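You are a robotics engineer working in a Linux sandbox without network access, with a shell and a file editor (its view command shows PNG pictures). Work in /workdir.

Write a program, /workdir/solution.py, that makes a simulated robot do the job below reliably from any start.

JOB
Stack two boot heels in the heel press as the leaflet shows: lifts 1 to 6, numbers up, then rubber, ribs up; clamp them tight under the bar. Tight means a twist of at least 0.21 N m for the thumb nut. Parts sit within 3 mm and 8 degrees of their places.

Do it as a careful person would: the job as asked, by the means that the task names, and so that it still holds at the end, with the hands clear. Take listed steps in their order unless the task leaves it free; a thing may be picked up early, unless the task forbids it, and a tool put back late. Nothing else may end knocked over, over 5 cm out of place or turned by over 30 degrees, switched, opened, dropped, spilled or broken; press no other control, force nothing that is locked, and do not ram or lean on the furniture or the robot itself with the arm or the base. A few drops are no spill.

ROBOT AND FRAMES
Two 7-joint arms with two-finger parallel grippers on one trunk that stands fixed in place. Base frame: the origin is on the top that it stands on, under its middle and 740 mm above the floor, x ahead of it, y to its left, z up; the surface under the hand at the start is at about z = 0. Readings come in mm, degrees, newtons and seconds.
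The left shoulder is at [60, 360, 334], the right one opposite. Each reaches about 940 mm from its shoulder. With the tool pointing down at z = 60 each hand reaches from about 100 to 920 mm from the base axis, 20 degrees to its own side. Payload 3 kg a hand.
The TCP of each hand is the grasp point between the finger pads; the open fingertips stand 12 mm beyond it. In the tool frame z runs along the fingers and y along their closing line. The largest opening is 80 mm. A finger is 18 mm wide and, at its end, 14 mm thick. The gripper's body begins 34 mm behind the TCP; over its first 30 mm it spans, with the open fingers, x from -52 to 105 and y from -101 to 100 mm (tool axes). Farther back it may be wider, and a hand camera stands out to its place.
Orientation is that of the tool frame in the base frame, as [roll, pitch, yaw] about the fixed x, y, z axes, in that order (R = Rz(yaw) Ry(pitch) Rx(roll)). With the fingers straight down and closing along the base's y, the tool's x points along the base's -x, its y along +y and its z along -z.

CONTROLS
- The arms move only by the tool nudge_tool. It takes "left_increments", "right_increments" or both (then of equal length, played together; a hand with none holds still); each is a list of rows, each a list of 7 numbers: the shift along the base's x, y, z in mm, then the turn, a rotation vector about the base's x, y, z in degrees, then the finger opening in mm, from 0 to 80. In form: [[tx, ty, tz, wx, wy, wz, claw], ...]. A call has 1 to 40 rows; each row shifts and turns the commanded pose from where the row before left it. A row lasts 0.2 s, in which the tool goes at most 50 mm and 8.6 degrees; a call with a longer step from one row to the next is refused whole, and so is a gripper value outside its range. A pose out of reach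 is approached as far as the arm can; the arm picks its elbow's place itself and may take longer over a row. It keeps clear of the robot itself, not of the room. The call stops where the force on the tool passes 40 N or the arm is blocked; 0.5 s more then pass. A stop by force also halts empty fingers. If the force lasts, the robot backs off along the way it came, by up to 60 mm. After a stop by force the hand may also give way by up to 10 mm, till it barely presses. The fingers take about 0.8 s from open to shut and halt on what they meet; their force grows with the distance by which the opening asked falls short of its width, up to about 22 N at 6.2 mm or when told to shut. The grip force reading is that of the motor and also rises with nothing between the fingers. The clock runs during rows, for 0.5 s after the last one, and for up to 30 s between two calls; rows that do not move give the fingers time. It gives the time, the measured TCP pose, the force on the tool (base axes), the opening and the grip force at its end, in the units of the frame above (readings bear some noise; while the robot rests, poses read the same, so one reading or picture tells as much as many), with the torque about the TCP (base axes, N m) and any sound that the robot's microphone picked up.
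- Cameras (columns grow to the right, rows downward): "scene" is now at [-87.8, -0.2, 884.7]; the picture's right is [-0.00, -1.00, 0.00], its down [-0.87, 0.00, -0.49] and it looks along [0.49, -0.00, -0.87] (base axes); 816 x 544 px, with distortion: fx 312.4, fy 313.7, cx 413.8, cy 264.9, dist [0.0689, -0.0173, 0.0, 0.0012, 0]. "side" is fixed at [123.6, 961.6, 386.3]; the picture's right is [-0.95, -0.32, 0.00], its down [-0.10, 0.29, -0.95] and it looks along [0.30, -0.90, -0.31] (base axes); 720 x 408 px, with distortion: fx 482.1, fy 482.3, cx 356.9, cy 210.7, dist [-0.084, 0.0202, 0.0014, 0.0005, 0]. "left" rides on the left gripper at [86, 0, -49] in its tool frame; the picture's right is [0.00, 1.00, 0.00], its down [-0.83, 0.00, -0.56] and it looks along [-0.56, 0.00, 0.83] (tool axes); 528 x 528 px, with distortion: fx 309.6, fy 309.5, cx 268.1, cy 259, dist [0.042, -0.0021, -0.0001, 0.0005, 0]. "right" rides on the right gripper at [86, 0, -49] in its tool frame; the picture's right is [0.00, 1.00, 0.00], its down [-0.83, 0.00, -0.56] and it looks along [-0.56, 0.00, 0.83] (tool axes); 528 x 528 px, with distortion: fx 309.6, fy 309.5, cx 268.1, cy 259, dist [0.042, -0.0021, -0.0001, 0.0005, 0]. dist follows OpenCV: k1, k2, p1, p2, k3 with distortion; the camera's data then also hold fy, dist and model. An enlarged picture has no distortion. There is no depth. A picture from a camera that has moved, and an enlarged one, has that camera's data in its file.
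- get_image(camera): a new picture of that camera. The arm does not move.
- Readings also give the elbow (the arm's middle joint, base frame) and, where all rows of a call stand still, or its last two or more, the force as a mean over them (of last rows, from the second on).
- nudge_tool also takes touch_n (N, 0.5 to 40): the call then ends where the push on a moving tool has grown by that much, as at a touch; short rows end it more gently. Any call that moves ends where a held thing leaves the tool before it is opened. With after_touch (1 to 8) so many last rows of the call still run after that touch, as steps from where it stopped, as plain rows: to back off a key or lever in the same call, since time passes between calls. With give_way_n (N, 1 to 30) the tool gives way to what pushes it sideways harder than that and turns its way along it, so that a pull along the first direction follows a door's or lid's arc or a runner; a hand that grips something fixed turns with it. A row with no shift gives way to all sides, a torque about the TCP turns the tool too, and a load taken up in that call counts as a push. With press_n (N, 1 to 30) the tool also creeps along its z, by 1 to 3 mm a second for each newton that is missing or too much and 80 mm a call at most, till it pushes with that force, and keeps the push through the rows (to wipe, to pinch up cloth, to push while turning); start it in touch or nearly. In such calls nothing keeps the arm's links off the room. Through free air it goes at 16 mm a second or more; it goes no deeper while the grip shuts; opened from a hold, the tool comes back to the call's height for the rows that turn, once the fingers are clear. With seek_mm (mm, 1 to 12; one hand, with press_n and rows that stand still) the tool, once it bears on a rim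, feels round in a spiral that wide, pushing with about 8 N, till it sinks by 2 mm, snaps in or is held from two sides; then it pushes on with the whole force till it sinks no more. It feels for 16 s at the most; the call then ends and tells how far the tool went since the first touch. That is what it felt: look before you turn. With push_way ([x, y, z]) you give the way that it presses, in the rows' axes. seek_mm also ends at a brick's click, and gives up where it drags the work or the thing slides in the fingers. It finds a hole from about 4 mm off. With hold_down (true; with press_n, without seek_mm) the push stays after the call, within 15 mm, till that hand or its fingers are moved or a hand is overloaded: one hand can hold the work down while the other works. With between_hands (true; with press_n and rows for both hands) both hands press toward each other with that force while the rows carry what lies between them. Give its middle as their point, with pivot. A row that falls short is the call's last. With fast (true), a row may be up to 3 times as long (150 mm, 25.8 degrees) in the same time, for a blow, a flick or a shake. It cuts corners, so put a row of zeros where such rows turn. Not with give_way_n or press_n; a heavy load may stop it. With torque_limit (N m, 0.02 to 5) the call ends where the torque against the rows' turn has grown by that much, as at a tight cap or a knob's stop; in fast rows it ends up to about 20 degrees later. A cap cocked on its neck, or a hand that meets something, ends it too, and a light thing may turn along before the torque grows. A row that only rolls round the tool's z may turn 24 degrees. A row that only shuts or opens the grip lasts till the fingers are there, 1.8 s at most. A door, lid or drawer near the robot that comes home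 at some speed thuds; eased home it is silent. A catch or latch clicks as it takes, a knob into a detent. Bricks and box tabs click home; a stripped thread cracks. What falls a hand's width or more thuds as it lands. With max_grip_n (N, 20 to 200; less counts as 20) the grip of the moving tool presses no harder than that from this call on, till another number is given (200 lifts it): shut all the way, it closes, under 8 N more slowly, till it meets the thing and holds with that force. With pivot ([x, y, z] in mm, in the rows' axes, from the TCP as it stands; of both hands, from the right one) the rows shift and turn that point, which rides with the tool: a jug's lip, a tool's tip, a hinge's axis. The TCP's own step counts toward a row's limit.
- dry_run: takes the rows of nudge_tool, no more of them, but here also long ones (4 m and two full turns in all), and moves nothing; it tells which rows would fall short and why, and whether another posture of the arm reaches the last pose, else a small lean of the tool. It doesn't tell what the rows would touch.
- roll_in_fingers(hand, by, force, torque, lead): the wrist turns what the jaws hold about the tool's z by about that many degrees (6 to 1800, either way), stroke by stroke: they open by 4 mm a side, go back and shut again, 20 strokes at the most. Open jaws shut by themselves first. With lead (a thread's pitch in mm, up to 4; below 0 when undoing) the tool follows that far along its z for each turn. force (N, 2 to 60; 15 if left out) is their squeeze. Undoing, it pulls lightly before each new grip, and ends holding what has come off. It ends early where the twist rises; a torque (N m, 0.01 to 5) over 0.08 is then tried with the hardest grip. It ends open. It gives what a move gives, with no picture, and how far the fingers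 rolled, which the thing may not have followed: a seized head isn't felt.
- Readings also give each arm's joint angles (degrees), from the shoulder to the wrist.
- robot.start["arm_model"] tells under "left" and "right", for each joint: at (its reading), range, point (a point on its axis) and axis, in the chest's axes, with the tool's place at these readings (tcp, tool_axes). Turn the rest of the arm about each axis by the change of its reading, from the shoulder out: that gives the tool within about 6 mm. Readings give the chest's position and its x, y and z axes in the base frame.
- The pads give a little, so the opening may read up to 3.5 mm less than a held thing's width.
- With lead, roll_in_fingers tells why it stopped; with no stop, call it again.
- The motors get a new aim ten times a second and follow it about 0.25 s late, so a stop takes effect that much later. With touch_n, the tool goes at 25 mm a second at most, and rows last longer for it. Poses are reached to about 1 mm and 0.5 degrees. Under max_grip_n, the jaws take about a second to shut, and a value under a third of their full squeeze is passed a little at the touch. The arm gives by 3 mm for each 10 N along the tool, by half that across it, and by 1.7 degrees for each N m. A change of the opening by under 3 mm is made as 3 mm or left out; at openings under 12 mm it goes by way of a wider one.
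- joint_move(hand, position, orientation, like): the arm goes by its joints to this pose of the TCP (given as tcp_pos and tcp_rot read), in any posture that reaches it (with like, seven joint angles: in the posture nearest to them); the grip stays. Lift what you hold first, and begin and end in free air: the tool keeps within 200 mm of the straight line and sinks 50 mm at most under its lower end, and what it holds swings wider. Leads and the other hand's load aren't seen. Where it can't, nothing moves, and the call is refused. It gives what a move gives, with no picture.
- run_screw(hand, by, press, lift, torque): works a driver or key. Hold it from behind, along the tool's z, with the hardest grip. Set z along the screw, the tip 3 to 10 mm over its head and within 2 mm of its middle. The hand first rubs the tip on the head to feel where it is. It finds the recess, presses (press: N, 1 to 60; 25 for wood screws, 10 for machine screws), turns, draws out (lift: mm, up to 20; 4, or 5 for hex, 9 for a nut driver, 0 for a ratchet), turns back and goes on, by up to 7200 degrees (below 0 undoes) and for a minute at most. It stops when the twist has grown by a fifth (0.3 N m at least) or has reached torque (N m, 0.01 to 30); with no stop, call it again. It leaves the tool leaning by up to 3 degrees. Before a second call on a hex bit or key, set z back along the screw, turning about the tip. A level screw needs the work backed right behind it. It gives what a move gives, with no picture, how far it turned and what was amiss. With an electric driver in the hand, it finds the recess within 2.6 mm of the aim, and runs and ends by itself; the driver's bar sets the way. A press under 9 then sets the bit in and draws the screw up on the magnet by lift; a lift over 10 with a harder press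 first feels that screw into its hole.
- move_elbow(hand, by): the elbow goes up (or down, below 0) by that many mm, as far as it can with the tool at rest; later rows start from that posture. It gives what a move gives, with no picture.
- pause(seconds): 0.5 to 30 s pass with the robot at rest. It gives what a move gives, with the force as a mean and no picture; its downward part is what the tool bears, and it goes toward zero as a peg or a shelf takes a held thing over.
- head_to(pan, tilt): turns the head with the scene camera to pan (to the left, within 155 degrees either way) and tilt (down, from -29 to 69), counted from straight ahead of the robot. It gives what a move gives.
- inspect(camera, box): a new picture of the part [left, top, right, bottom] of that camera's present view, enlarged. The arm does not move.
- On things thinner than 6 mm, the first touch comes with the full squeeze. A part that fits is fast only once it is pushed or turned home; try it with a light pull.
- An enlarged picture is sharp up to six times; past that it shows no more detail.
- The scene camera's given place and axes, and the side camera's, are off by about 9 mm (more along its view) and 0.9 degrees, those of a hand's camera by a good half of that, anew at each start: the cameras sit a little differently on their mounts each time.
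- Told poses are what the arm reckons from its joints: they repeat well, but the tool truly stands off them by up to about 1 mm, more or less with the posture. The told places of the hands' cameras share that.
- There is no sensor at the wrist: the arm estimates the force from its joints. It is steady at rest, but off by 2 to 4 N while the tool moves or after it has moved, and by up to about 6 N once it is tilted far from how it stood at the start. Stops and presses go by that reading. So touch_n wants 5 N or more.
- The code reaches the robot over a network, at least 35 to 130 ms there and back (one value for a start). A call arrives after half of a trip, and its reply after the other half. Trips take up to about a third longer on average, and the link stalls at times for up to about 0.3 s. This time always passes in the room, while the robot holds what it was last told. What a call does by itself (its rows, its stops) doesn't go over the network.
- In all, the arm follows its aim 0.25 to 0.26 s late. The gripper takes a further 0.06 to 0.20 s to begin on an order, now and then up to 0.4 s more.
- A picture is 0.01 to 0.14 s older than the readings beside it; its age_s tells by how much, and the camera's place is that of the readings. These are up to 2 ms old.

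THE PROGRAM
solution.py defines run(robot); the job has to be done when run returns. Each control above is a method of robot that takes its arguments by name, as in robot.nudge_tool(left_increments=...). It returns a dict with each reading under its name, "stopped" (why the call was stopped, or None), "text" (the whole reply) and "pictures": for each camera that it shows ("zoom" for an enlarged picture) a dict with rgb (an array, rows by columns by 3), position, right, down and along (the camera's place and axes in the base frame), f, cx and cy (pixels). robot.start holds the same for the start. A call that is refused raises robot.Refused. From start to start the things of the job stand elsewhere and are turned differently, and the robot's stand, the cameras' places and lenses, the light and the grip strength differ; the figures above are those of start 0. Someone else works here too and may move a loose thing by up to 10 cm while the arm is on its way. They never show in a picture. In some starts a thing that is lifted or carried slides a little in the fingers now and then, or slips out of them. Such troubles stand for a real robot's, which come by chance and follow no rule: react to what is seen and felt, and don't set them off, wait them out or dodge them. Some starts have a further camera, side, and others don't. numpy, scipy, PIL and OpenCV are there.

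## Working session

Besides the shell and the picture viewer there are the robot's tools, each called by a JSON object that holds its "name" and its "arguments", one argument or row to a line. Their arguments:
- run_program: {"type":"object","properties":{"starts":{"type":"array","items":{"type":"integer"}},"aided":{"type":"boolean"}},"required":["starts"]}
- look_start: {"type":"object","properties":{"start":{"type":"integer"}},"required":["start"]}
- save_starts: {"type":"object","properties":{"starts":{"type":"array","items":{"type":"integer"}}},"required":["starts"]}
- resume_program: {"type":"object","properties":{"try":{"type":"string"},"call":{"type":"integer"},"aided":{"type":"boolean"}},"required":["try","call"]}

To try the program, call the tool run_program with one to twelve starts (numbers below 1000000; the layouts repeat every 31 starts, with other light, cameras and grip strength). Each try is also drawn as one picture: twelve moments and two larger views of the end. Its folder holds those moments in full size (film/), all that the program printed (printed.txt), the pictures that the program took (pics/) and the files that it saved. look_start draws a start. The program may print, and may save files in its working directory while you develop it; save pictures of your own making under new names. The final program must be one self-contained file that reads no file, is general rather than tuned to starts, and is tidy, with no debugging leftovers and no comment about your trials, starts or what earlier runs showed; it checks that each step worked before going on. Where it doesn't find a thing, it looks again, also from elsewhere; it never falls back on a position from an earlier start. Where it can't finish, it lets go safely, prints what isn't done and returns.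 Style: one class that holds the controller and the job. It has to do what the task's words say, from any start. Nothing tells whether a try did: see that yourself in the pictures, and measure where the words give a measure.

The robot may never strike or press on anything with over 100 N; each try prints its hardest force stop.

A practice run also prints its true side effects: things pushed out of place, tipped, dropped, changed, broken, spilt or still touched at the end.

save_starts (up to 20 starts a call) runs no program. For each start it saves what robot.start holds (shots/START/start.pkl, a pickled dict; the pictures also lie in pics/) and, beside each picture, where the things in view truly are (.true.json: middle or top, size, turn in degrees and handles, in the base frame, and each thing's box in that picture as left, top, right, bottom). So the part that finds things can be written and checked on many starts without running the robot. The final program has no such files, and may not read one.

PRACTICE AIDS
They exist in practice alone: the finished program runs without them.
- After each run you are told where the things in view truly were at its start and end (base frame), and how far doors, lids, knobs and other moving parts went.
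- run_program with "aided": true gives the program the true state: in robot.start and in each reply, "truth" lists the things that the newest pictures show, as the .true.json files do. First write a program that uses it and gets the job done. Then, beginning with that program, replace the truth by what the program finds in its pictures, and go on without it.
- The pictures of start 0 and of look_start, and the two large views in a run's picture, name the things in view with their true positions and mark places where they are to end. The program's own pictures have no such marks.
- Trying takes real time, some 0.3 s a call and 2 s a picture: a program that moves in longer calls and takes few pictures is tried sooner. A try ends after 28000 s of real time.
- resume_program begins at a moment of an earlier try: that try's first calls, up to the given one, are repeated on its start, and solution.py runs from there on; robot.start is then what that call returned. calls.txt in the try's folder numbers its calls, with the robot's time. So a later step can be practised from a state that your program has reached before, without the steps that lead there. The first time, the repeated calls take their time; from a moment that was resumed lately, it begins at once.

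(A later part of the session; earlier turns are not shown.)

```bash
cd /workdir/dev; cat src/b_job.py
```

```text
# ---------------------------------------------------------------------------- the job

CRUISE = 135.0                      # height of the TCP between places
ROOM = 7.0                          # by how much open fingers are wider than a part
LYING = (3, 3, 0, 0, 0, 4)          # how far off a guess may be, for a thing flat on the table
POINT_DOWN = pose(turn=(0, 180, 0))
NEEDED = dict.fromkeys(HEEL, 2) | {"bar": 1, "nut": 2}
SYMMETRY = dict.fromkeys(HEEL, (0,)) | {"bar": (0, 180), "nut": range(0, 360, 30)}


def stance(yaw, lean, place=(0, 0, 0)):
    """A tool pose, pointing down, turned by yaw and leaning so that its camera rises."""
    return pose(place, yaw * UP) @ pose(turn=(0, lean, 0)) @ POINT_DOWN


def grip(kind, yaw, lean, cost, offset=0):
    """A way to hold a thing, with the fingertips just off the table."""
    height = 13.3 + 12 * (np.cos(np.radians(lean)) - 1) + 9 * abs(np.sin(np.radians(lean)))
    x, y, _ = carry(pose((-offset, 0, 0)) @ pose(turn=-yaw * UP), SHAPES[kind].rim[:, 0]).T
    near, far = y[abs(x) < 10].min(), y[abs(x) < 10].max()
    tool = pose(turn=yaw * UP) @ stance(0, lean, (offset, (near + far) / 2, height))
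    return Record(tool=tool, width=far - near, cost=cost + abs(lean - 20) / 8 * (kind != "nut"),
                  carries=abs(offset) < 30)


def grips(kind):
    """Ways to hold a thing, the handiest first. Those that don't carry it can slide it."""
    if kind == "nut":
        ways = [grip(kind, 0, 0, 0)]
    elif kind == "bar":
        ways = [grip(kind, 0, lean, abs(offset + 4) ** 0.5 / 2, offset)
                for lean, offset in product((10, 20, 30, 42), (-16, -4, 10, 22, 80, 103))]
    else:
        yaws = {90: 0, 0: 2, 180: 2, -90: 2, 70: 3, 110: 3, -70: 4, -110: 4}
        ways = [grip(kind, yaw, lean, yaws[yaw]) for yaw, lean in product(yaws, (-10, 0, 10, 20, 30, 42))]
    return sorted(ways, key=lambda way: way.cost)


def seats():
    """Each part's place in the press, in the leaflet's order, and the height of what it goes onto."""
    height, sides = PLATE_TOP, (1, -1)
    for kind in HEEL:
        size = SHAPES[kind].size
        for side in sides:
            place = (side * HEEL_X, FLAT_EDGE_Y + size[1] / 2, height)
            yield Record(kind=kind, side=side, frame=pose(place), entry=PIN_TOP)
        height += size[2]
    yield Record(kind="bar", side=0, frame=pose((0, STUD_Y, height)), entry=STUD_TOP)
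    for side in sides:
        place = (side * STUD_X, STUD_Y, height + SHAPES["bar"].size[2])
        yield Record(kind="nut", side=side, frame=pose(place), entry=STUD_TOP)


GRIPS = {kind: grips(kind) for kind in NEEDED}


class HeelPressJob:
    """Drives both arms and does the job. A step that fails raises RuntimeError."""

    def __init__(self, robot):
        self.robot = robot
        self.now = dict(robot.start)
        self.lenses = {}
        for camera in (*HANDS, "scene"):
            picture = robot.start["pictures"][camera]
            lens = self.lenses[camera] = self.lens_of(picture)
            lens.size, lens.mount = np.array(picture["rgb"].shape[1::-1]), np.eye(4)
            lens.eye = inv(self.carrier(camera)) @ lens.eye
        self.opening, self.slant = dict.fromkeys(HANDS, 80.0), dict.fromkeys(HANDS, UP)
        self.aim = {hand: self.tool(hand) for hand in HANDS}
        self.press = self.leaflet = self.held = None
        self.loose, self.placed, self.shunned = [], [], []
        self.random = np.random.default_rng(0)

    # ------------------------------------------------------------------------ readings

    def call(self, control, **arguments):
        """Uses a control, keeps its readings, and checks that a held thing is still there."""
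        try:
            reply = getattr(self.robot, control)(**arguments)
        except self.robot.Refused as refusal:
            raise RuntimeError(f"{control} was refused: {refusal}") from None
        self.now.update(reply)
        if self.held and self.width(self.held.hand) < self.held.width - 12:
            lost, self.held = self.held, None
            raise RuntimeError(f"the {lost.kind} slipped out of the fingers")
        return reply

    def tool(self, hand):
        turn = Rotation.from_euler("xyz", self.now[f"{hand}_tcp_rot"], degrees=True)
        return pose(self.now[f"{hand}_tcp_pos"], turn.as_rotvec(degrees=True))

    def joints(self, hand):
        return np.array(self.now[f"{hand}_joint angles"], float)

    def width(self, hand):
        return self.now[f"{hand}_gripper_width"]

    def spheres_now(self, hand):
        """The whole arm as spheres (x, y, z, radius)."""
        spheres = np.r_[ARM_SPHERES, gripper_spheres(self.width(hand))]
        return np.c_[arm_spheres(hand, self.joints(hand), spheres), spheres[:, 4]]

    # ------------------------------------------------------------------------ the room

    def things(self, apart_from=None):
        """Boxes round the loose parts and those in the press."""
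        return ([body(thing.kind, thing.frame) for thing in self.loose if thing is not apart_from]
                + [body(seat.kind, self.press @ seat.frame) for seat in self.placed])

    def fixtures(self):
        """Boxes round the press, the leaflet and all that stands behind the work."""
        boxes = [box((900, 0, 135), (450, 1200, 135))]
        if self.leaflet is not None:
            page, foot = self.leaflet @ pose(turn=(LEAFLET_SLOPE, 0, 0)), self.leaflet[:3, 3]
            boxes = [box((0, 148, -15), (214, 152, 19), 0, page),
                     box((0, 90, 20), (214, 70, 25), 0, self.leaflet),
                     box((foot[0] + 260, 0, 500), (100, 1500, 500)),
                     box((foot[0] + 170, self.press[1, 3] - 950, 135), (200, 500, 135))]
        if self.press is not None:
            posts = [(side * STUD_X, STUD_Y, STUD_TOP, 4) for side in (-1, 1)]
            posts += [(side * HEEL_X + pin * PIN_X, FLAT_EDGE_Y + PIN_INSET, PIN_TOP, 2)
                      for side, pin in product((-1, 1), repeat=2)]
            boxes += [box((x, y, top / 2), (radius, radius, top / 2 + 1), radius, self.press)
                      for x, y, top, radius in posts] + [body("press", self.press)]
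        return boxes

    def arm_gap(self, hand, joints, others):
        """How clear the arm is of itself, the mast, the room and the other arm: a row for each of
        its postures, a column for each of the other arm's."""
        spheres = np.r_[ARM_SPHERES, HAND_SPHERES[WRIST_SPHERES]]
        centres, links, radii = arm_spheres(hand, joints, spheres), spheres[:, 0], spheres[:, 4]
        near, far = np.nonzero((links[:, None] <= 1) & (links >= 4) | (links[:, None] <= 3) & (links == 7))
        own = norm(centres[:, near] - centres[:, far], axis=2) - radii[near] - radii[far]
        mast = np.hypot(centres[..., 0] + 10, centres[..., 1]) - radii - 45
        upper = (links >= 2) & (links < 7)
        room = gaps(self.fixtures() + [box((0, 0, 0), (2000, 2000, 20))], centres[:, upper], radii[upper])
        apart = [(cdist(centres.reshape(-1, 3), other) - radii).min(1).reshape(-1, len(radii)) - radii
                 for other in arm_spheres(OTHER[hand], others, spheres)]
        return np.minimum(np.min([own.min(1), mast.min(1), room - 10], 0), np.min(apart, 2) - 8).T

    @staticmethod
    def hand_gap(tools, opening, boxes, load=None):
        """How clear the gripper, with its load, is of the boxes at these tool poses."""
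        spheres = gripper_spheres(opening)[:, 1:]
        if load:
            half = SHAPES[load.kind].size / 2
            filling = grid(*[(span - 8, (span - 8) / np.ceil(span / 20)) for span in half[:2]], 0)
            centres = carry(load.hold, filling + half * UP)
            spheres = np.r_[spheres, np.c_[centres, np.full(len(centres), 11)]]
        return gaps(boxes, carry(tools, spheres[:, :3]), spheres[:, 3])

    # ------------------------------------------------------------------------ planning

    def strain(self, hand, joints):
        """How awkward each posture is, with the other arm parked in each of its ways."""
        slack = np.minimum(joints - JOINT_LOW, JOINT_HIGH - joints)
        awkward = ((joints[:, 2] / 55) ** 2 + (joints[:, 4] / 70) ** 2
                   + np.maximum(0, 14 - slack).sum(1) / 6 + np.maximum(0, 45 - joints[:, 3]) / 8)
        gap, easiest = np.zeros((len(joints), len(PARKED))), awkward.argsort()[:40]
        gap[easiest] = self.arm_gap(hand, joints[easiest], PARKED)
        return np.where(gap > 6, awkward[:, None] + np.maximum(0, 35 - gap) / 6, np.inf)

    def posture(self, hand, high, low=None):
        """The easiest posture at a tool pose from which the arm also gets down to a lower one,
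        and its cost, for each way of parking the other arm; None if there is none."""
        joints = solve_joints(hand, high)
        below = joints if low is None else solve_joints(hand, low)
        if not (len(joints) and len(below)):
            return None
        changes = cdist(joints, below)
        costs = np.maximum(self.strain(hand, joints), self.strain(hand, below)[changes.argmin(1)])
        costs += np.maximum(0, changes.min(1, keepdims=True) - 35) / 5
        costs += [0.3 * (not self.parked(OTHER[hand], parking)) for parking in range(len(PARKED))]
        if costs.min() < 20:
            return Record(joints=joints[costs.argmin(0)], costs=costs.min(0))

    def descents(self, hand, low, opening, boxes, highest=None):
        """The way down to a tool pose, as a list of one or none: along the tool, or else plumb
        and ending at most so much above it."""
        slant = low[:3, 2] / low[2, 2] if highest is None else UP
        heights = np.arange(0, CRUISE - low[2, 3], 3.0)
        tools = pose(np.outer(heights, slant)) @ low
        clear = self.hand_gap(tools, opening, boxes)
        last = np.flatnonzero(clear < (1 if highest is None else 2.5)).max(initial=-1) + 1
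        if 3 * last > (highest or 0) or any(hand == other and np.allclose(low, tool, atol=0.2)
                                            for other, tool in self.shunned):
            return []
        way = self.posture(hand, tools[-1], tools[last])
        if way:
            way.low, way.stop, way.slant = low, heights[last], slant
            way.costs += max(0, 6 - clear[last:].min()) / 3 + way.stop / 8
        return [way] if way else []

    def access(self, thing, frame, highest=None):
        """A function that tells a hand's ways to hold a thing at a pose with its grip of some rank."""
        boxes = [solid for solid in self.fixtures() + self.things(apart_from=thing)
                 if carry(solid.frame, solid.half[None] * UP)[0, 2] > frame[2, 3] + 3]

        @cache
        def ways(hand, rank):
            grip = GRIPS[thing.kind][rank]
            return [way for turn in SYMMETRY[thing.kind] for way in self.descents(
                hand, frame @ pose(turn=turn * UP) @ grip.tool, grip.width + ROOM, boxes, highest)]
        return ways

    @staticmethod
    def transfer(kind, source, target, sliding=False):
        """The best hand, grip and postures to take a thing from one pose to another."""
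        best = Record(cost=np.inf)
        for (rank, grip), hand in product(enumerate(GRIPS[kind]), HANDS):
            if grip.cost < best.cost and (sliding or grip.carries):
                for pick in source(hand, rank):
                    for put in target(hand, rank):
                        costs = grip.cost + pick.costs + put.costs
                        if costs.min() < best.cost and (not sliding or tilt_of(inv(pick.low) @ put.low) < 1):
                            best = Record(hand=hand, grip=grip, pick=pick, put=put, cost=costs.min(),
                                          parking=costs.argmin(), sliding=sliding)
        return best

    def free_places(self, thing):
        """Poses on the table that a thing could be brought to: the bar by sliding, others by air."""
        boxes, middle = self.fixtures() + self.things(apart_from=thing), self.press[1, 3]
        if thing.kind == "bar":
            places = around(thing.frame, (180, 60), (40, 20))
            sweeps = np.linspace(thing.frame, places, 12, axis=1)
            clear = gaps(boxes, carry(sweeps, grid((100, 20), 0, 0)), 20).min(1)
            handy = thing.frame[:3, 3] + (60, -200, 0)
        else:
            places = pose(grid((120, 30), (270, 30), 0) + (290, middle, 0), -90 * UP)
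            clear = gaps(boxes, places[:, None, :3, 3], 55)
            handy = (360, middle - 260, 0)
        places = sorted(places[clear > 0], key=lambda place: norm(place[:3, 3] - handy))
        while places:
            yield (first := places[0])
            places = [place for place in places if norm(place - first) > 70]

    def plan(self, thing, seat):
        """The transfer of a thing to its seat or, where two are much easier than one, to a free place."""
        goal = self.press @ seat.frame
        source = self.access(thing, thing.frame)
        target = self.access(thing, goal, max(0.0, seat.entry - 12 - goal[2, 3]))
        best = self.transfer(thing.kind, source, target)
        best.place, least = None, best.cost - 7
        for place in islice(self.free_places(thing), 5):
            if least < 3:
                break
            halfway = self.access(thing, place)
            first = self.transfer(thing.kind, source, halfway, sliding=thing.kind == "bar")
            if (cost := first.cost + self.transfer(thing.kind, halfway, target).cost) < least:
                first.place = place
                best, least = first, cost - 2
        if best.cost == np.inf:
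            raise RuntimeError(f"neither hand can bring the {thing.kind} to the press")
        return best

    def clearance(self, hand, joints):
        boxes = self.fixtures() + self.things() + [box((0, 0, 0), (2000, 2000, 40))]
        load = self.held if self.held and self.held.hand == hand else None
        return np.minimum(self.arm_gap(hand, joints, self.joints(OTHER[hand])[None])[:, 0],
                          self.hand_gap(tool_at(hand, joints), self.opening[hand], boxes, load))

    def leg_is_clear(self, hand, start, end, margin):
        joints = np.linspace(start, end, 3 + int(abs(end - start).max() / 4))
        tips = tool_at(hand, joints)[:, :3, 3]
        return (norm(tips - np.linspace(tips[0], tips[-1], len(tips)), axis=1).max() < 150
                and tips[:, 2].min() > tips[[0, -1], 2].min() - 30
                and self.clearance(hand, joints).min() > margin)

    def route(self, hand, goal, direct):
        """Postures that lead to the goal by clear legs: the shortest way through scattered ones."""
        ends = np.array([self.joints(hand), goal])
        margin = min(20, self.clearance(hand, ends).min() - 3)
        if direct and self.leg_is_clear(hand, *ends, margin):
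            return [goal]
        line = np.linspace(*ends, 400)
        upright = np.c_[line[:, 0] + 0.8 * line[:, 2], np.tile((-5, 0, 125, 0, 60), (400, 1)), line[:, 6]]
        between = line + self.random.random((400, 1)) * (upright - line)
< truncated lines 281-429 >
... the press with the head's camera, else with the hands' cameras."""
        shot = self.look("scene")
        for y in (200, 400, 0):
            guess = search(shot, "press", around(pose((240, y, 0), -90 * UP), (160, 8), (120, 8), yaw=(40, 5)), 8)
            self.press = self.sight_press(self.look("scene", guess[:3, 3], 170), guess, 20)
            if self.press is not None:
                return
        for y in (400, 200, 0, -200):
            shot = self.look_over(np.array([240.0, y, 0]), 400)
            self.press = shot and self.sight_press(shot, pose((240, y, 0), -90 * UP), 140)
            if self.press is not None:
                return
        raise RuntimeError("the press is nowhere to be seen")

    def find_leaflet(self):
        guess = pose((540, self.press[1, 3], 4), -90 * UP)
        shot = self.look("scene", guess[:3, 3] + (60, 0, 100), 290)
        self.leaflet = search(shot, "leaflet", around(guess, (180, 6), (114, 6), yaw=(12, 2)), 6)

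    def correct_mount(self, camera, sightings, spread):
        """Finds how a camera sits on its mount, and where the press stands, from views of the press."""
        lens, corners = self.lenses[camera], np.array(rectangle(232, 96, PLATE_TOP))

        def unpack(x):
            return pose(x[:3], x[3:6]), self.press @ pose((*x[6:8], 0), x[8] * UP)

        def misfit(x):
            mount, press = unpack(x)
            errors = []
            for shot, seen in sightings:
                pixels, scale = project(shot, carry(seen, corners))
                moved = shot.eye @ inv(mount) @ inv(shot.eye) @ press
                errors.append((project(shot, carry(moved, corners))[0] - pixels) * scale[:, None] / 0.4)
            return np.r_[np.ravel(errors), x / spread]

        mount, self.press = unpack(least_squares(misfit, np.zeros(9)).x)
        lens.mount = lens.mount @ mount

    def calibrate(self):
        """Ties each camera to the arms by looking at the press from several sides."""
        self.press = pose(self.press[:3, 3] * (1, 1, 0), turn_of(self.press) * UP)
        doubt = 20
        for hand in HANDS:
            target = self.press[:3, 3] + PLATE_TOP * UP
            views = [view for yaw, lean in zip(range(-120, 121, 20), (10, 25) * 7)
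                     if (view := self.viewpoint(hand, target, 240, yaw, lean)) and view.costs.min() < 5]
            sightings = []
            for index in sorted({0, len(views) // 2, len(views) - 1} if views else ()):
                shot = self.look_from(hand, views[index], target, 140)
                seen = self.sight_press(shot, self.press, 42)
                if seen is not None:
                    sightings.append((shot, seen))
            if sightings:
                self.correct_mount(hand, sightings, (5, 5, 5, 0.5, 0.5, 0.5, doubt, doubt, doubt / 5))
                doubt = 1
            self.park(hand)
        shot = self.look("scene", self.press[:3, 3], 170)
        seen = self.sight_press(shot, self.press, 42, (3, 3, 12, 0, 0, 2))
        if seen is not None:
            self.correct_mount("scene", [(shot, seen)], (9, 9, 12, 0.9, 0.9, 0.9, 0.1, 0.1, 0.02))

    def identify(self, shot, spot):
        """The part that lies at a coloured spot, told by its colour, size and holes, or None."""
        colour, fits = colour_of(shot, spot + 9 * UP, 12), []
        for kind in NEEDED:
            if SHAPES[kind].colour == colour:
                turns = 0 if kind == "nut" else (176, 8)
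                guess = search(shot, kind, around(pose(spot), (10, 2), (10, 2), yaw=turns), 2)
                fits.append(fit(shot, kind, guess, LYING))
        best = max(fits, key=lambda found: found.match + found.holes / 2, default=None)
        return best if best and self.convincing(best, seen=0.7) else None

    @staticmethod
    def convincing(found, seen=0.3, holes=0.55):
        least = {"bar": 0.4, "nut": 0.6}.get(found.kind, 0.75)
        return found.seen > seen and found.match > least and found.holes >= holes

    def forget(self, frame):
        self.loose = [thing for thing in self.loose if norm(thing.frame[:2, 3] - frame[:2, 3]) > 20]

    def note(self, found):
        self.forget(found.frame)
        self.loose.append(found)

    def scan(self, shot, centre, span):
        """Brings the list of loose parts up to date with a picture."""
        blockers = self.fixtures()[:2] + [body(seat.kind, self.press @ seat.frame) for seat in self.placed]
        ring = np.array(circle(0, 0, 8, 40))
        self.loose = [thing for thing in self.loose if thing.kind == "bar"
                      or abs(thing.frame[:3, 3] - centre).max() > span - 40
                      or not visible(shot, carry(thing.frame, ring), blockers).all()]
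        for spot in coloured_spots(shot, centre, span, blockers):
            if found := self.identify(shot, spot):
                self.note(found)

    def scan_for_bar(self, shot, centre):
        guess = search(shot, "bar", around(pose(centre, -90 * UP), (112, 4), (112, 4), yaw=(44, 2)), 4)
        found = fit(shot, "bar", guess, LYING)
        if self.convincing(found, seen=0.6):
            self.loose = [thing for thing in self.loose if thing.kind != "bar"] + [found]

    def missing(self):
        known = [thing.kind for thing in self.loose + self.placed]
        return [kind for kind, count in NEEDED.items() if known.count(kind) < count]

    def survey(self):
        """Looks the table over with the head's camera, then with the hands' while parts are missing."""
        for hand in HANDS:
            self.park(hand)
        middle = self.press[:3, 3] * (1, 1, 0)
        behind = middle + (110, 0, 0)
        if "bar" in self.missing():
            self.scan_for_bar(self.look("scene", behind, 200), behind)
        for x, y in product((190, 420), (-280, 0, 280)):
            centre = np.array([x, middle[1] + y, 0])
            shot = self.look("scene", centre, 200)
            self.scan(shot, centre, 210)
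        whole = self.look("scene")
        places = [np.array([x, middle[1] + y, 0.0]) for x, y in product((170, 310, 450), range(-320, 321, 160))]
        patch = grid((80, 20), (80, 20), 0)
        for centre in sorted(places, key=lambda place: visible(whole, place + patch).mean()):
            if not self.missing():
                break
            if shot := self.look_over(centre):
                self.scan(shot, centre, 190)
                if "bar" in self.missing():
                    self.scan_for_bar(shot, centre)

    # ------------------------------------------------------------------------ handling

    def pick(self, thing, plan):
        """Grips a thing on the table, after a close look at where it lies now."""
        hand, grip, way = plan.hand, plan.grip, plan.pick
        self.reach(hand, way, plan.parking)
        self.opening[hand], self.slant[hand] = grip.width + ROOM, way.slant
        self.move(hand, pose(45 * way.slant) @ way.low)
        shot = self.look(hand, thing.frame[:3, 3], 50 + SHAPES[thing.kind].size[0] / 2)
        turns = 0 if thing.kind == "nut" else (6, 1.5)
        guess = search(shot, thing.kind, around(way.low @ inv(grip.tool), (10, 2), (10, 2), yaw=turns), 2)
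        found = fit(shot, thing.kind, guess, np.multiply(LYING, (1, 1, 1, 1, 1, bool(turns))))
        self.forget(thing.frame)
        if not self.convincing(found):
            raise RuntimeError(f"the {thing.kind} is no longer where it lay")
        self.loose.append(found)
        if norm(found.frame[:2, 3] - thing.frame[:2, 3]) > 8:
            raise RuntimeError(f"the {thing.kind} has shifted")
        low = found.frame @ grip.tool
        self.move(hand, pose(20 * way.slant) @ low)
        if not self.move(hand, low, step=4, touch=7) and self.tool(hand)[2, 3] > low[2, 3] + 2.5:
            raise RuntimeError(f"a finger met something beside the {thing.kind}")
        self.set_fingers(hand, 0)
        if not -5 < self.width(hand) - grip.width < 2:
            raise RuntimeError(f"the fingers did not close on the {thing.kind}")
        self.forget(found.frame)
        self.held = Record(kind=thing.kind, hand=hand, width=grip.width, origin=found.frame,
                           hold=inv(self.tool(hand)) @ found.frame)

    def sight_held(self, shot):
        """Measures how the held thing sits in the fingers."""
        kind, tool = self.held.kind, self.tool(self.held.hand)
        spread = {"nut": (2, 2, 1, 2, 2, 0), "bar": (3, 1, 1.5, 1.5, 3, 1.5)}.get(kind, (2, 2, 1.5, 4, 4, 3))
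        found = fit(shot, kind, tool @ self.held.hold, spread)
        if not self.convincing(found, holes=0):
            slips = around(tool, (14, 2), 0, (4, 2), 0, (40, 4), (12, 4)) @ self.held.hold
            found = fit(shot, kind, search(shot, kind, slips, 2), spread)
        if not self.convincing(found, holes=0):
            raise RuntimeError(f"the {kind} does not sit as it should in the fingers")
        self.held.hold = inv(tool) @ found.frame

    def sight_both(self, hand):
        """Measures the held thing and the press in one picture, stepping aside if it hides the press."""
        here = self.tool(hand)
        for aside in (0, -40, 40):
            if aside:
                self.move(hand, pose(aside * self.press[:3, 1]) @ raised(here, max(0, CRUISE - here[2, 3])))
            shot = self.look(hand)
            self.sight_held(shot)
            for span in (0, 120):
                seen = self.sight_press(shot, self.press, span, (2, 2, 1, 0, 0, 1))
                if seen is not None:
                    self.press = seen
                    return
        raise RuntimeError("the press is out of sight")

    def let_go(self, hand):
        width, self.held = self.held.width, None
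        self.set_fingers(hand, width + ROOM)
        self.rise(hand)

    def set_down(self, plan):
        """Brings the held thing to a free place on the table."""
        hand, way, kind = plan.hand, plan.put, self.held.kind
        place = way.low @ inv(plan.grip.tool)
        if plan.sliding:
            self.move(hand, place @ inv(self.held.hold), step=5)
        else:
            self.travel(hand, way.joints[plan.parking])
            self.sight_held(self.look(hand))
            self.slant[hand], low = way.slant, place @ inv(self.held.hold)
            self.move(hand, pose(20 * way.slant) @ low)
            self.move(hand, raised(low, 0.5), step=4, touch=7)
        self.loose.append(Record(kind=kind, frame=place))
        self.let_go(hand)

    def thread(self, seat, plan):
        """Lowers the held part onto its pins or studs, as far as the hand can follow it."""
        hand = plan.hand
        target = inv(self.press) @ plan.put.low @ inv(plan.grip.tool)
        self.travel(hand, plan.put.joints[plan.parking])
        self.nudge(hand, np.zeros((1, 6)))
        self.sight_both(hand)

        def tool_for(height):
            return raised(self.press @ target, height - target[2, 3]) @ inv(self.held.hold)

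        bottom = target[2, 3] + plan.put.stop
        for attempt in range(3):
            self.move(hand, tool_for(seat.entry + 10))
            shot = self.look(hand)
            self.sight_held(shot)
            if (seen := self.sight_press(shot, self.press, 0, (1, 1, 0.5, 0, 0, 0.3))) is not None:
                self.press = seen
            self.move(hand, tool_for(seat.entry + 4), step=3)
            for touch in (7, 9):
                if self.move(hand, tool_for(bottom), step=2, touch=touch):
                    break
                if not bottom + 2 < (self.tool(hand) @ self.held.hold)[2, 3] < seat.entry - 5:
                    break
            expected = self.tool(hand) @ self.held.hold
            found = fit(self.look(hand), seat.kind, expected, (0.5, 0.5, 0.5, 0.5, 0.5, 0.5), reach=1)
            say("thread", (inv(self.press @ target) @ expected)[:3, 3], found.match, plan.put.stop) #DEV
            if expected[2, 3] < self.press[2, 3] + bottom + 2.5 and self.convincing(found, holes=0):
                return
        raise RuntimeError(f"the {seat.kind} does not go on")

    def check_seated(self, hand, seat):
        """Checks by eye that a part lies in its place."""
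        shot = self.look(hand, self.press[:3, 3] + seat.frame[2, 3] * UP, 140)
        self.placed.append(seat)
        if (seen := self.sight_press(shot, self.press, 0, (2, 2, 1, 0, 0, 1))) is not None:
            self.press = seen
        found = fit(shot, seat.kind, self.press @ seat.frame, (1, 1, 2, 2, 2, 2), reach=2)
        off = inv(self.press @ seat.frame) @ found.frame
        say("seated", seat.kind, off[:3, 3], turn_of(off), found.match) #DEV

    def advance(self, seat):
        """Fetches the part for a seat and puts it there, or at least where it is easier to take."""
        if seat.kind in self.missing():
            self.survey()
        things = [thing for thing in self.loose if thing.kind == seat.kind]
        if not things:
            raise RuntimeError(f"no {seat.kind} is to be seen")
        thing = max(things, key=lambda thing: seat.side * (inv(self.press) @ thing.frame)[0, 3])
        plan = self.plan(thing, seat)
        say("plan", seat.kind, seat.side, thing.frame[:2, 3], plan.hand, plan.cost, plan.parking, "direct" if plan.place is None else plan.place[:2, 3], turn_of(inv(POINT_DOWN) @ plan.grip.tool).round()) #DEV
        self.pick(thing, plan)
        if plan.place is None:
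            self.thread(seat, plan)
            self.let_go(plan.hand)
            self.check_seated(plan.hand, seat)
        else:
            self.set_down(plan)

    def recover(self):
        for hand in HANDS:
            if not self.held and self.opening[hand] == 0:
                self.set_fingers(hand, self.width(hand) + ROOM)
            self.rise(hand)
        if self.held:
            raise RuntimeError("still holding")
        self.survey()

    def fill(self, seat):
        """Works at a seat until its part is in it."""
        for _ in range(8):
            try:
                self.advance(seat)
            except RuntimeError as trouble:
                print(f"Trying again: {trouble}.")
                say("TROUBLE", trouble) #DEV
                self.recover()
            if self.placed and self.placed[-1] is seat:
                return
        raise RuntimeError(f"the {seat.kind} could not be fitted")

    def prepare(self):
        for hand in HANDS:
            self.move(hand, raised(self.tool(hand), max(0, 390 - self.tool(hand)[2, 3])))
        for hand in HANDS:
            self.park(hand)
        self.find_press()
        self.find_leaflet()
        self.calibrate()
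        self.find_leaflet()
        self.survey()

    def run(self):
        if self.leaflet is None: #DEV
          self.prepare() #DEV
        for seat in list(seats())[len(self.placed):]:
            checkpoint(self) #DEV
            if seat.kind == "nut":
                break
            self.fill(seat)


def run(robot):
    HeelPressJob(robot).run()
```

```bash
cd /workdir/dev; sed -n 278,432p src/b_job.py; cat src/z_dev.py; cat build.py
```

```text
        line = np.linspace(*ends, 400)
        upright = np.c_[line[:, 0] + 0.8 * line[:, 2], np.tile((-5, 0, 125, 0, 60), (400, 1)), line[:, 6]]
        between = line + self.random.random((400, 1)) * (upright - line)
        between = np.clip(between + self.random.normal(0, 10, (400, 7)), JOINT_LOW, JOINT_HIGH)
        between = between[self.clearance(hand, between) > margin + 10]
        nodes = np.r_[ends, self.random.permutation(between)[:60]]
        lengths, checked = norm(nodes[:, None] - nodes, axis=2) + 25, set()
        lengths[0, 1] = lengths[1, 0] = 0
        for _ in range(400):
            toward_goal = dijkstra(lengths, indices=1, return_predecessors=True)[1]
            if toward_goal[0] < 0:
                break
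            path = [0]
            while path[-1] != 1:
                path.append(toward_goal[path[-1]])
            for leg in zip(path, path[1:]):
                if leg not in checked and not self.leg_is_clear(hand, *nodes[list(leg)], margin):
                    lengths[leg] = lengths[leg[::-1]] = 0
                    break
                checked.add(leg)
            else:
                return nodes[path[1:]]
        raise RuntimeError(f"no clear way for the {hand} arm")

    # ------------------------------------------------------------------------ moving

    def nudge(self, hand, rows, **options):
        rows = [[*map(float, row), float(self.opening[hand])] for row in rows]
        return self.call("nudge_tool", **{f"{hand}_increments": rows}, **options)

    def move(self, hand, goal, step=25.0, touch=None):
        """Moves the tool in a straight line, or till a touch of that force. Tells whether it arrived."""
        start = self.aim[hand]
        change = np.r_[goal[:3, 3] - start[:3, 3], turn_of(goal @ inv(start))]
        count = int(np.clip(np.ceil(max(norm(change[:3]) / step, norm(change[3:]) / 5)), 1, 38))
        rows = [change / count] * count + [np.zeros(6)] * 2
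        stopped = self.nudge(hand, rows, **({"touch_n": touch} if touch else {}))["stopped"]
        arrived = not stopped and norm(self.tool(hand)[:3, 3] - goal[:3, 3]) < 4
        self.aim[hand] = goal if arrived else self.tool(hand)
        if not (arrived or touch):
            raise RuntimeError(f"the {hand} hand did not get there ({stopped or 'out of reach'})")
        return arrived

    def set_fingers(self, hand, opening):
        self.opening[hand] = min(opening, 80)
        self.nudge(hand, np.zeros((3, 6)))

    def rise(self, hand, height=CRUISE):
        """Takes the hand back up the way that it came down."""
        tool = self.aim[hand]
        if tool[2, 3] < height - 8:
            self.move(hand, pose((height - tool[2, 3]) * self.slant[hand]) @ tool, step=15)
        self.slant[hand] = UP

    def travel(self, hand, goal):
        """Takes an arm to a posture by its joints."""
        self.rise(hand)
        for attempt in range(4):
            try:
                for joints in self.route(hand, goal, direct=attempt == 0):
                    tool = tool_at(hand, joints)
                    angles = Rotation.from_matrix(tool[:3, :3]).as_euler("xyz", degrees=True)
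                    stopped = self.call("joint_move", hand=hand, position=tool[:3, 3].tolist(),
                                        orientation=angles.tolist(), like=joints.tolist())["stopped"]
                    self.aim[hand] = self.tool(hand) if stopped else tool
                    if stopped:
                        raise RuntimeError(f"the {hand} arm was stopped: {stopped}")
                return
            except RuntimeError as trouble:
                if attempt == 3 or "refused" not in str(trouble):
                    raise

    def parked(self, hand, parking=slice(None)):
        return (abs(PARKED[parking] - self.joints(hand)).max(-1) < 18).any()

    def park(self, hand):
        if not self.parked(hand):
            self.travel(hand, PARKED[0])

    def reach(self, hand, way, parking):
        """Takes an arm to a planned posture, once the other arm is parked as the plan has it."""
        if not self.parked(OTHER[hand], parking):
            self.park(hand)
            self.travel(OTHER[hand], PARKED[parking])
        self.travel(hand, way.joints[parking])

    # ------------------------------------------------------------------------ looking

    @staticmethod
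    def lens_of(picture):
        axes = Rotation.from_matrix(np.c_[picture["right"], picture["down"], picture["along"]])
        return Record(eye=pose(picture["position"], axes.as_rotvec(degrees=True)), focal=picture["f"],
                      centre=np.array([picture["cx"], picture["cy"]]))

    def carrier(self, camera):
        return self.tool(camera) if camera in HANDS else np.eye(4)

    def look(self, camera, centre=None, radius=None):
        """A new picture: the whole view, or the part of it round a point."""
        lens = self.lenses[camera]
        middle, half = lens.size / 2, lens.size / 2
        if centre is not None:
            pixel, scale = project(lens, carry(inv(self.carrier(camera)), centre[None]))
            half = half * min(1, radius / scale[0] / half.min())
            middle = np.clip(pixel[0], half, lens.size - half)
        corners = np.r_[middle - half, middle + half].round().astype(int).tolist()
        picture = self.call("inspect", camera=camera, box=corners)["pictures"]["zoom"]
        shot = self.lens_of(picture)
        shot.eye = shot.eye @ lens.mount
        shot.image = picture["rgb"].astype(np.float32)
        shot.slopes = slopes(shot.image, 1.0)
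        shot.spheres = np.concatenate([self.spheres_now(hand) for hand in HANDS if hand != camera])
        if camera in HANDS:
            fingers = gripper_spheres(self.width(camera))[len(HAND_SPHERES):]
            shot.spheres = np.r_[shot.spheres, np.c_[carry(self.tool(camera), fingers[:, 1:4]), fingers[:, 4]]]
        return shot

    def viewpoint(self, hand, target, distance, yaw, lean):
        """A posture in which the hand's camera looks at a point, or None."""
        tool = stance(yaw, lean)
        tool[:3, 3] = target - carry(tool @ self.lenses[hand].eye, distance * UP[None])[0]
        if self.hand_gap(tool, 80, self.fixtures()) > 25:
            return self.posture(hand, tool)

    def look_from(self, hand, view, target, radius):
        self.reach(hand, view, view.costs.argmin())
        self.set_fingers(hand, 80)
        return self.look(hand, target, radius)

    def look_over(self, target, distance=280):
        """A picture of a place from whichever hand sees it best, or None."""
        views = [(view.costs.min() + abs(lean - 30) / 10, hand, view)
                 for hand, yaw, lean in product(HANDS, range(-90, 91, 45), (30, 10))
                 if (view := self.viewpoint(hand, target, distance, yaw, lean))]
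        if views:
            _, hand, view = min(views, key=lambda view: view[0])
            return self.look_from(hand, view, target, 0.6 * distance)

    def sight_press(self, shot, guess, span, spread=(3, 3, 6, 1, 1, 2)):
        """The press as a picture shows it, searched for within span of the guess, or None."""
        if span > 20:
            guess = search(shot, "press", around(guess, (span, 7), (span, 7), yaw=(36, 4)), 7)
        if span:
            guess = search(shot, "press", around(guess, (16, 2), (16, 2), yaw=(5, 1)), 2)
        blockers = [body(seat.kind, guess @ seat.frame) for seat in self.placed]
        if self.held:
            blockers.append(body(self.held.kind, self.tool(self.held.hand) @ self.held.hold))
        found = fit(shot, "press", guess, spread, blockers)
        return found.frame if found.match > 0.7 and found.seen > 0.14 else None

    def find_press(self):
        """Finds the press with the head's camera, else with the hands' cameras."""
        shot = self.look("scene")
        for y in (200, 400, 0):
            guess = search(shot, "press", around(pose((240, y, 0), -90 * UP), (160, 8), (120, 8), yaw=(40, 5)), 8)


# ============================================================================ development only
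import pickle, time, traceback, base64, os
np.set_printoptions(precision=2, suppress=True, linewidth=200)
LOG, NOTES, COUNT = [], [], [0]
def say(*a):
    NOTES.append(f"[{COUNT[0]}] " + " ".join(f"{x:.2f}" if isinstance(x, float) else str(x) for x in a))
def checkpoint(job):
    state = {k: v for k, v in job.__dict__.items() if k not in ("robot", "now")}
    state["now"] = {k: v for k, v in job.now.items() if k not in ("pictures", "text", "truth")}
    pickle.dump((COUNT[0], state), open(f"state_{len(job.placed):02d}.pkl", "wb"))
    say("checkpoint", len(job.placed))
_fit = fit
def fit(shot, kind, guess, spread, blockers=(), reach=3.0):
    f = _fit(shot, kind, guess, spread, blockers, reach)
    d = inv(guess) @ f.frame
    LOG[shot.index]["fits"].append(dict(kind=kind, guess=guess, spread=spread, frame=f.frame, seen=f.seen, match=f.match, holes=f.holes, blockers=blockers))
    say(f"  fit#{shot.index} {kind} at", f.frame[:3, 3].round(1), "d", np.r_[d[:3, 3], turn_of(d)].round(1), f"seen {f.seen:.2f} match {f.match:.2f} holes {f.holes:.2f}")
    return f
_look = HeelPressJob.look
def look(self, camera, centre=None, radius=None):
    shot = _look(self, camera, centre, radius); shot.index = len(LOG)
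    LOG.append(dict(call=COUNT[0], cam=camera, eye=shot.eye, focal=shot.focal, centre=shot.centre, spheres=shot.spheres, fits=[],
                    png=cv2.imencode(".png", shot.image.astype(np.uint8))[1], state={k: v for k, v in self.now.items() if k not in ("pictures", "text", "truth")}))
    return shot
HeelPressJob.look = look
class Spy:
    def __init__(self, robot):
        self.robot, self.start, self.Refused = robot, robot.start, robot.Refused
    def __getattr__(self, name):
        def go(**k):
            COUNT[0] += 1
            try:
                r = getattr(self.robot, name)(**k)
            except self.Refused as e:
                say("  REFUSED", name, np.round(k.get("like", 0)), str(e)[:200]); raise
            if name not in ("inspect", "dry_run", "get_image"):
                h = k.get("hand") or ("left" if "left_increments" in k else "right")
                extra = np.round(np.subtract(r[h + "_joint angles"], k["like"])) if "like" in k else ""
                say("   ", name[:5], h[0], f"t{r['time']:.0f}", np.round(r[h + "_tcp_pos"], 1), "q", np.round(r[h + "_joint angles"]).astype(int), extra, "F", np.round(r[h + "_contact_force"], 1), "w", r[h + "_gripper_width"], r["stopped"] or "",
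                    *[f"{x}: {r[x]}" for x in r if "sound" in x or "heard" in x])
            return r
        return go
def run(robot):
    t = time.time()
    try:
        if RESUME:
            job = HeelPressJob.__new__(HeelPressJob)
            COUNT[0], state = pickle.loads(base64.b64decode(RESUME)); job.__dict__.update(state)
            job.robot = Spy(robot); job.now.update(robot.start)
        else:
            job = HeelPressJob(Spy(robot))
        (EXPERIMENT or HeelPressJob.run)(job)
        print("placed", len(job.placed))
    except Exception:
        print(traceback.format_exc()[-900:])
    finally:
        open("notes.txt", "w").write("\n".join(NOTES) + "\n"); pickle.dump(LOG, open("log.pkl", "wb"))
        print("calls", COUNT[0], "pictures", len(LOG), "real", round(time.time() - t))
EXPERIMENT = None
"""build.py final | dev [state.pkl|-] [experiment.py]"""
import sys,base64,pickle
s=open('/workdir/dev/src/a_head.py').read()+open('/workdir/dev/src/b_job.py').read()
if sys.argv[1]=='final':
    s=''.join(l for l in s.splitlines(True) if not l.rstrip().endswith('#DEV'))
else:
    s+=open('/workdir/dev/src/z_dev.py').read()
    st=sys.argv[2] if len(sys.argv)>2 and sys.argv[2]!='-' else None
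    s+=f"RESUME = {base64.b64encode(open(st,'rb').read())!r}\n" if st else "RESUME = None\n"
    if st: print('resume at call',pickle.load(open(st,'rb'))[0])
    if len(sys.argv)>3: s+=open(sys.argv[3]).read()
compile(s,'x','exec'); open('/workdir/solution.py','w').write(s)
```

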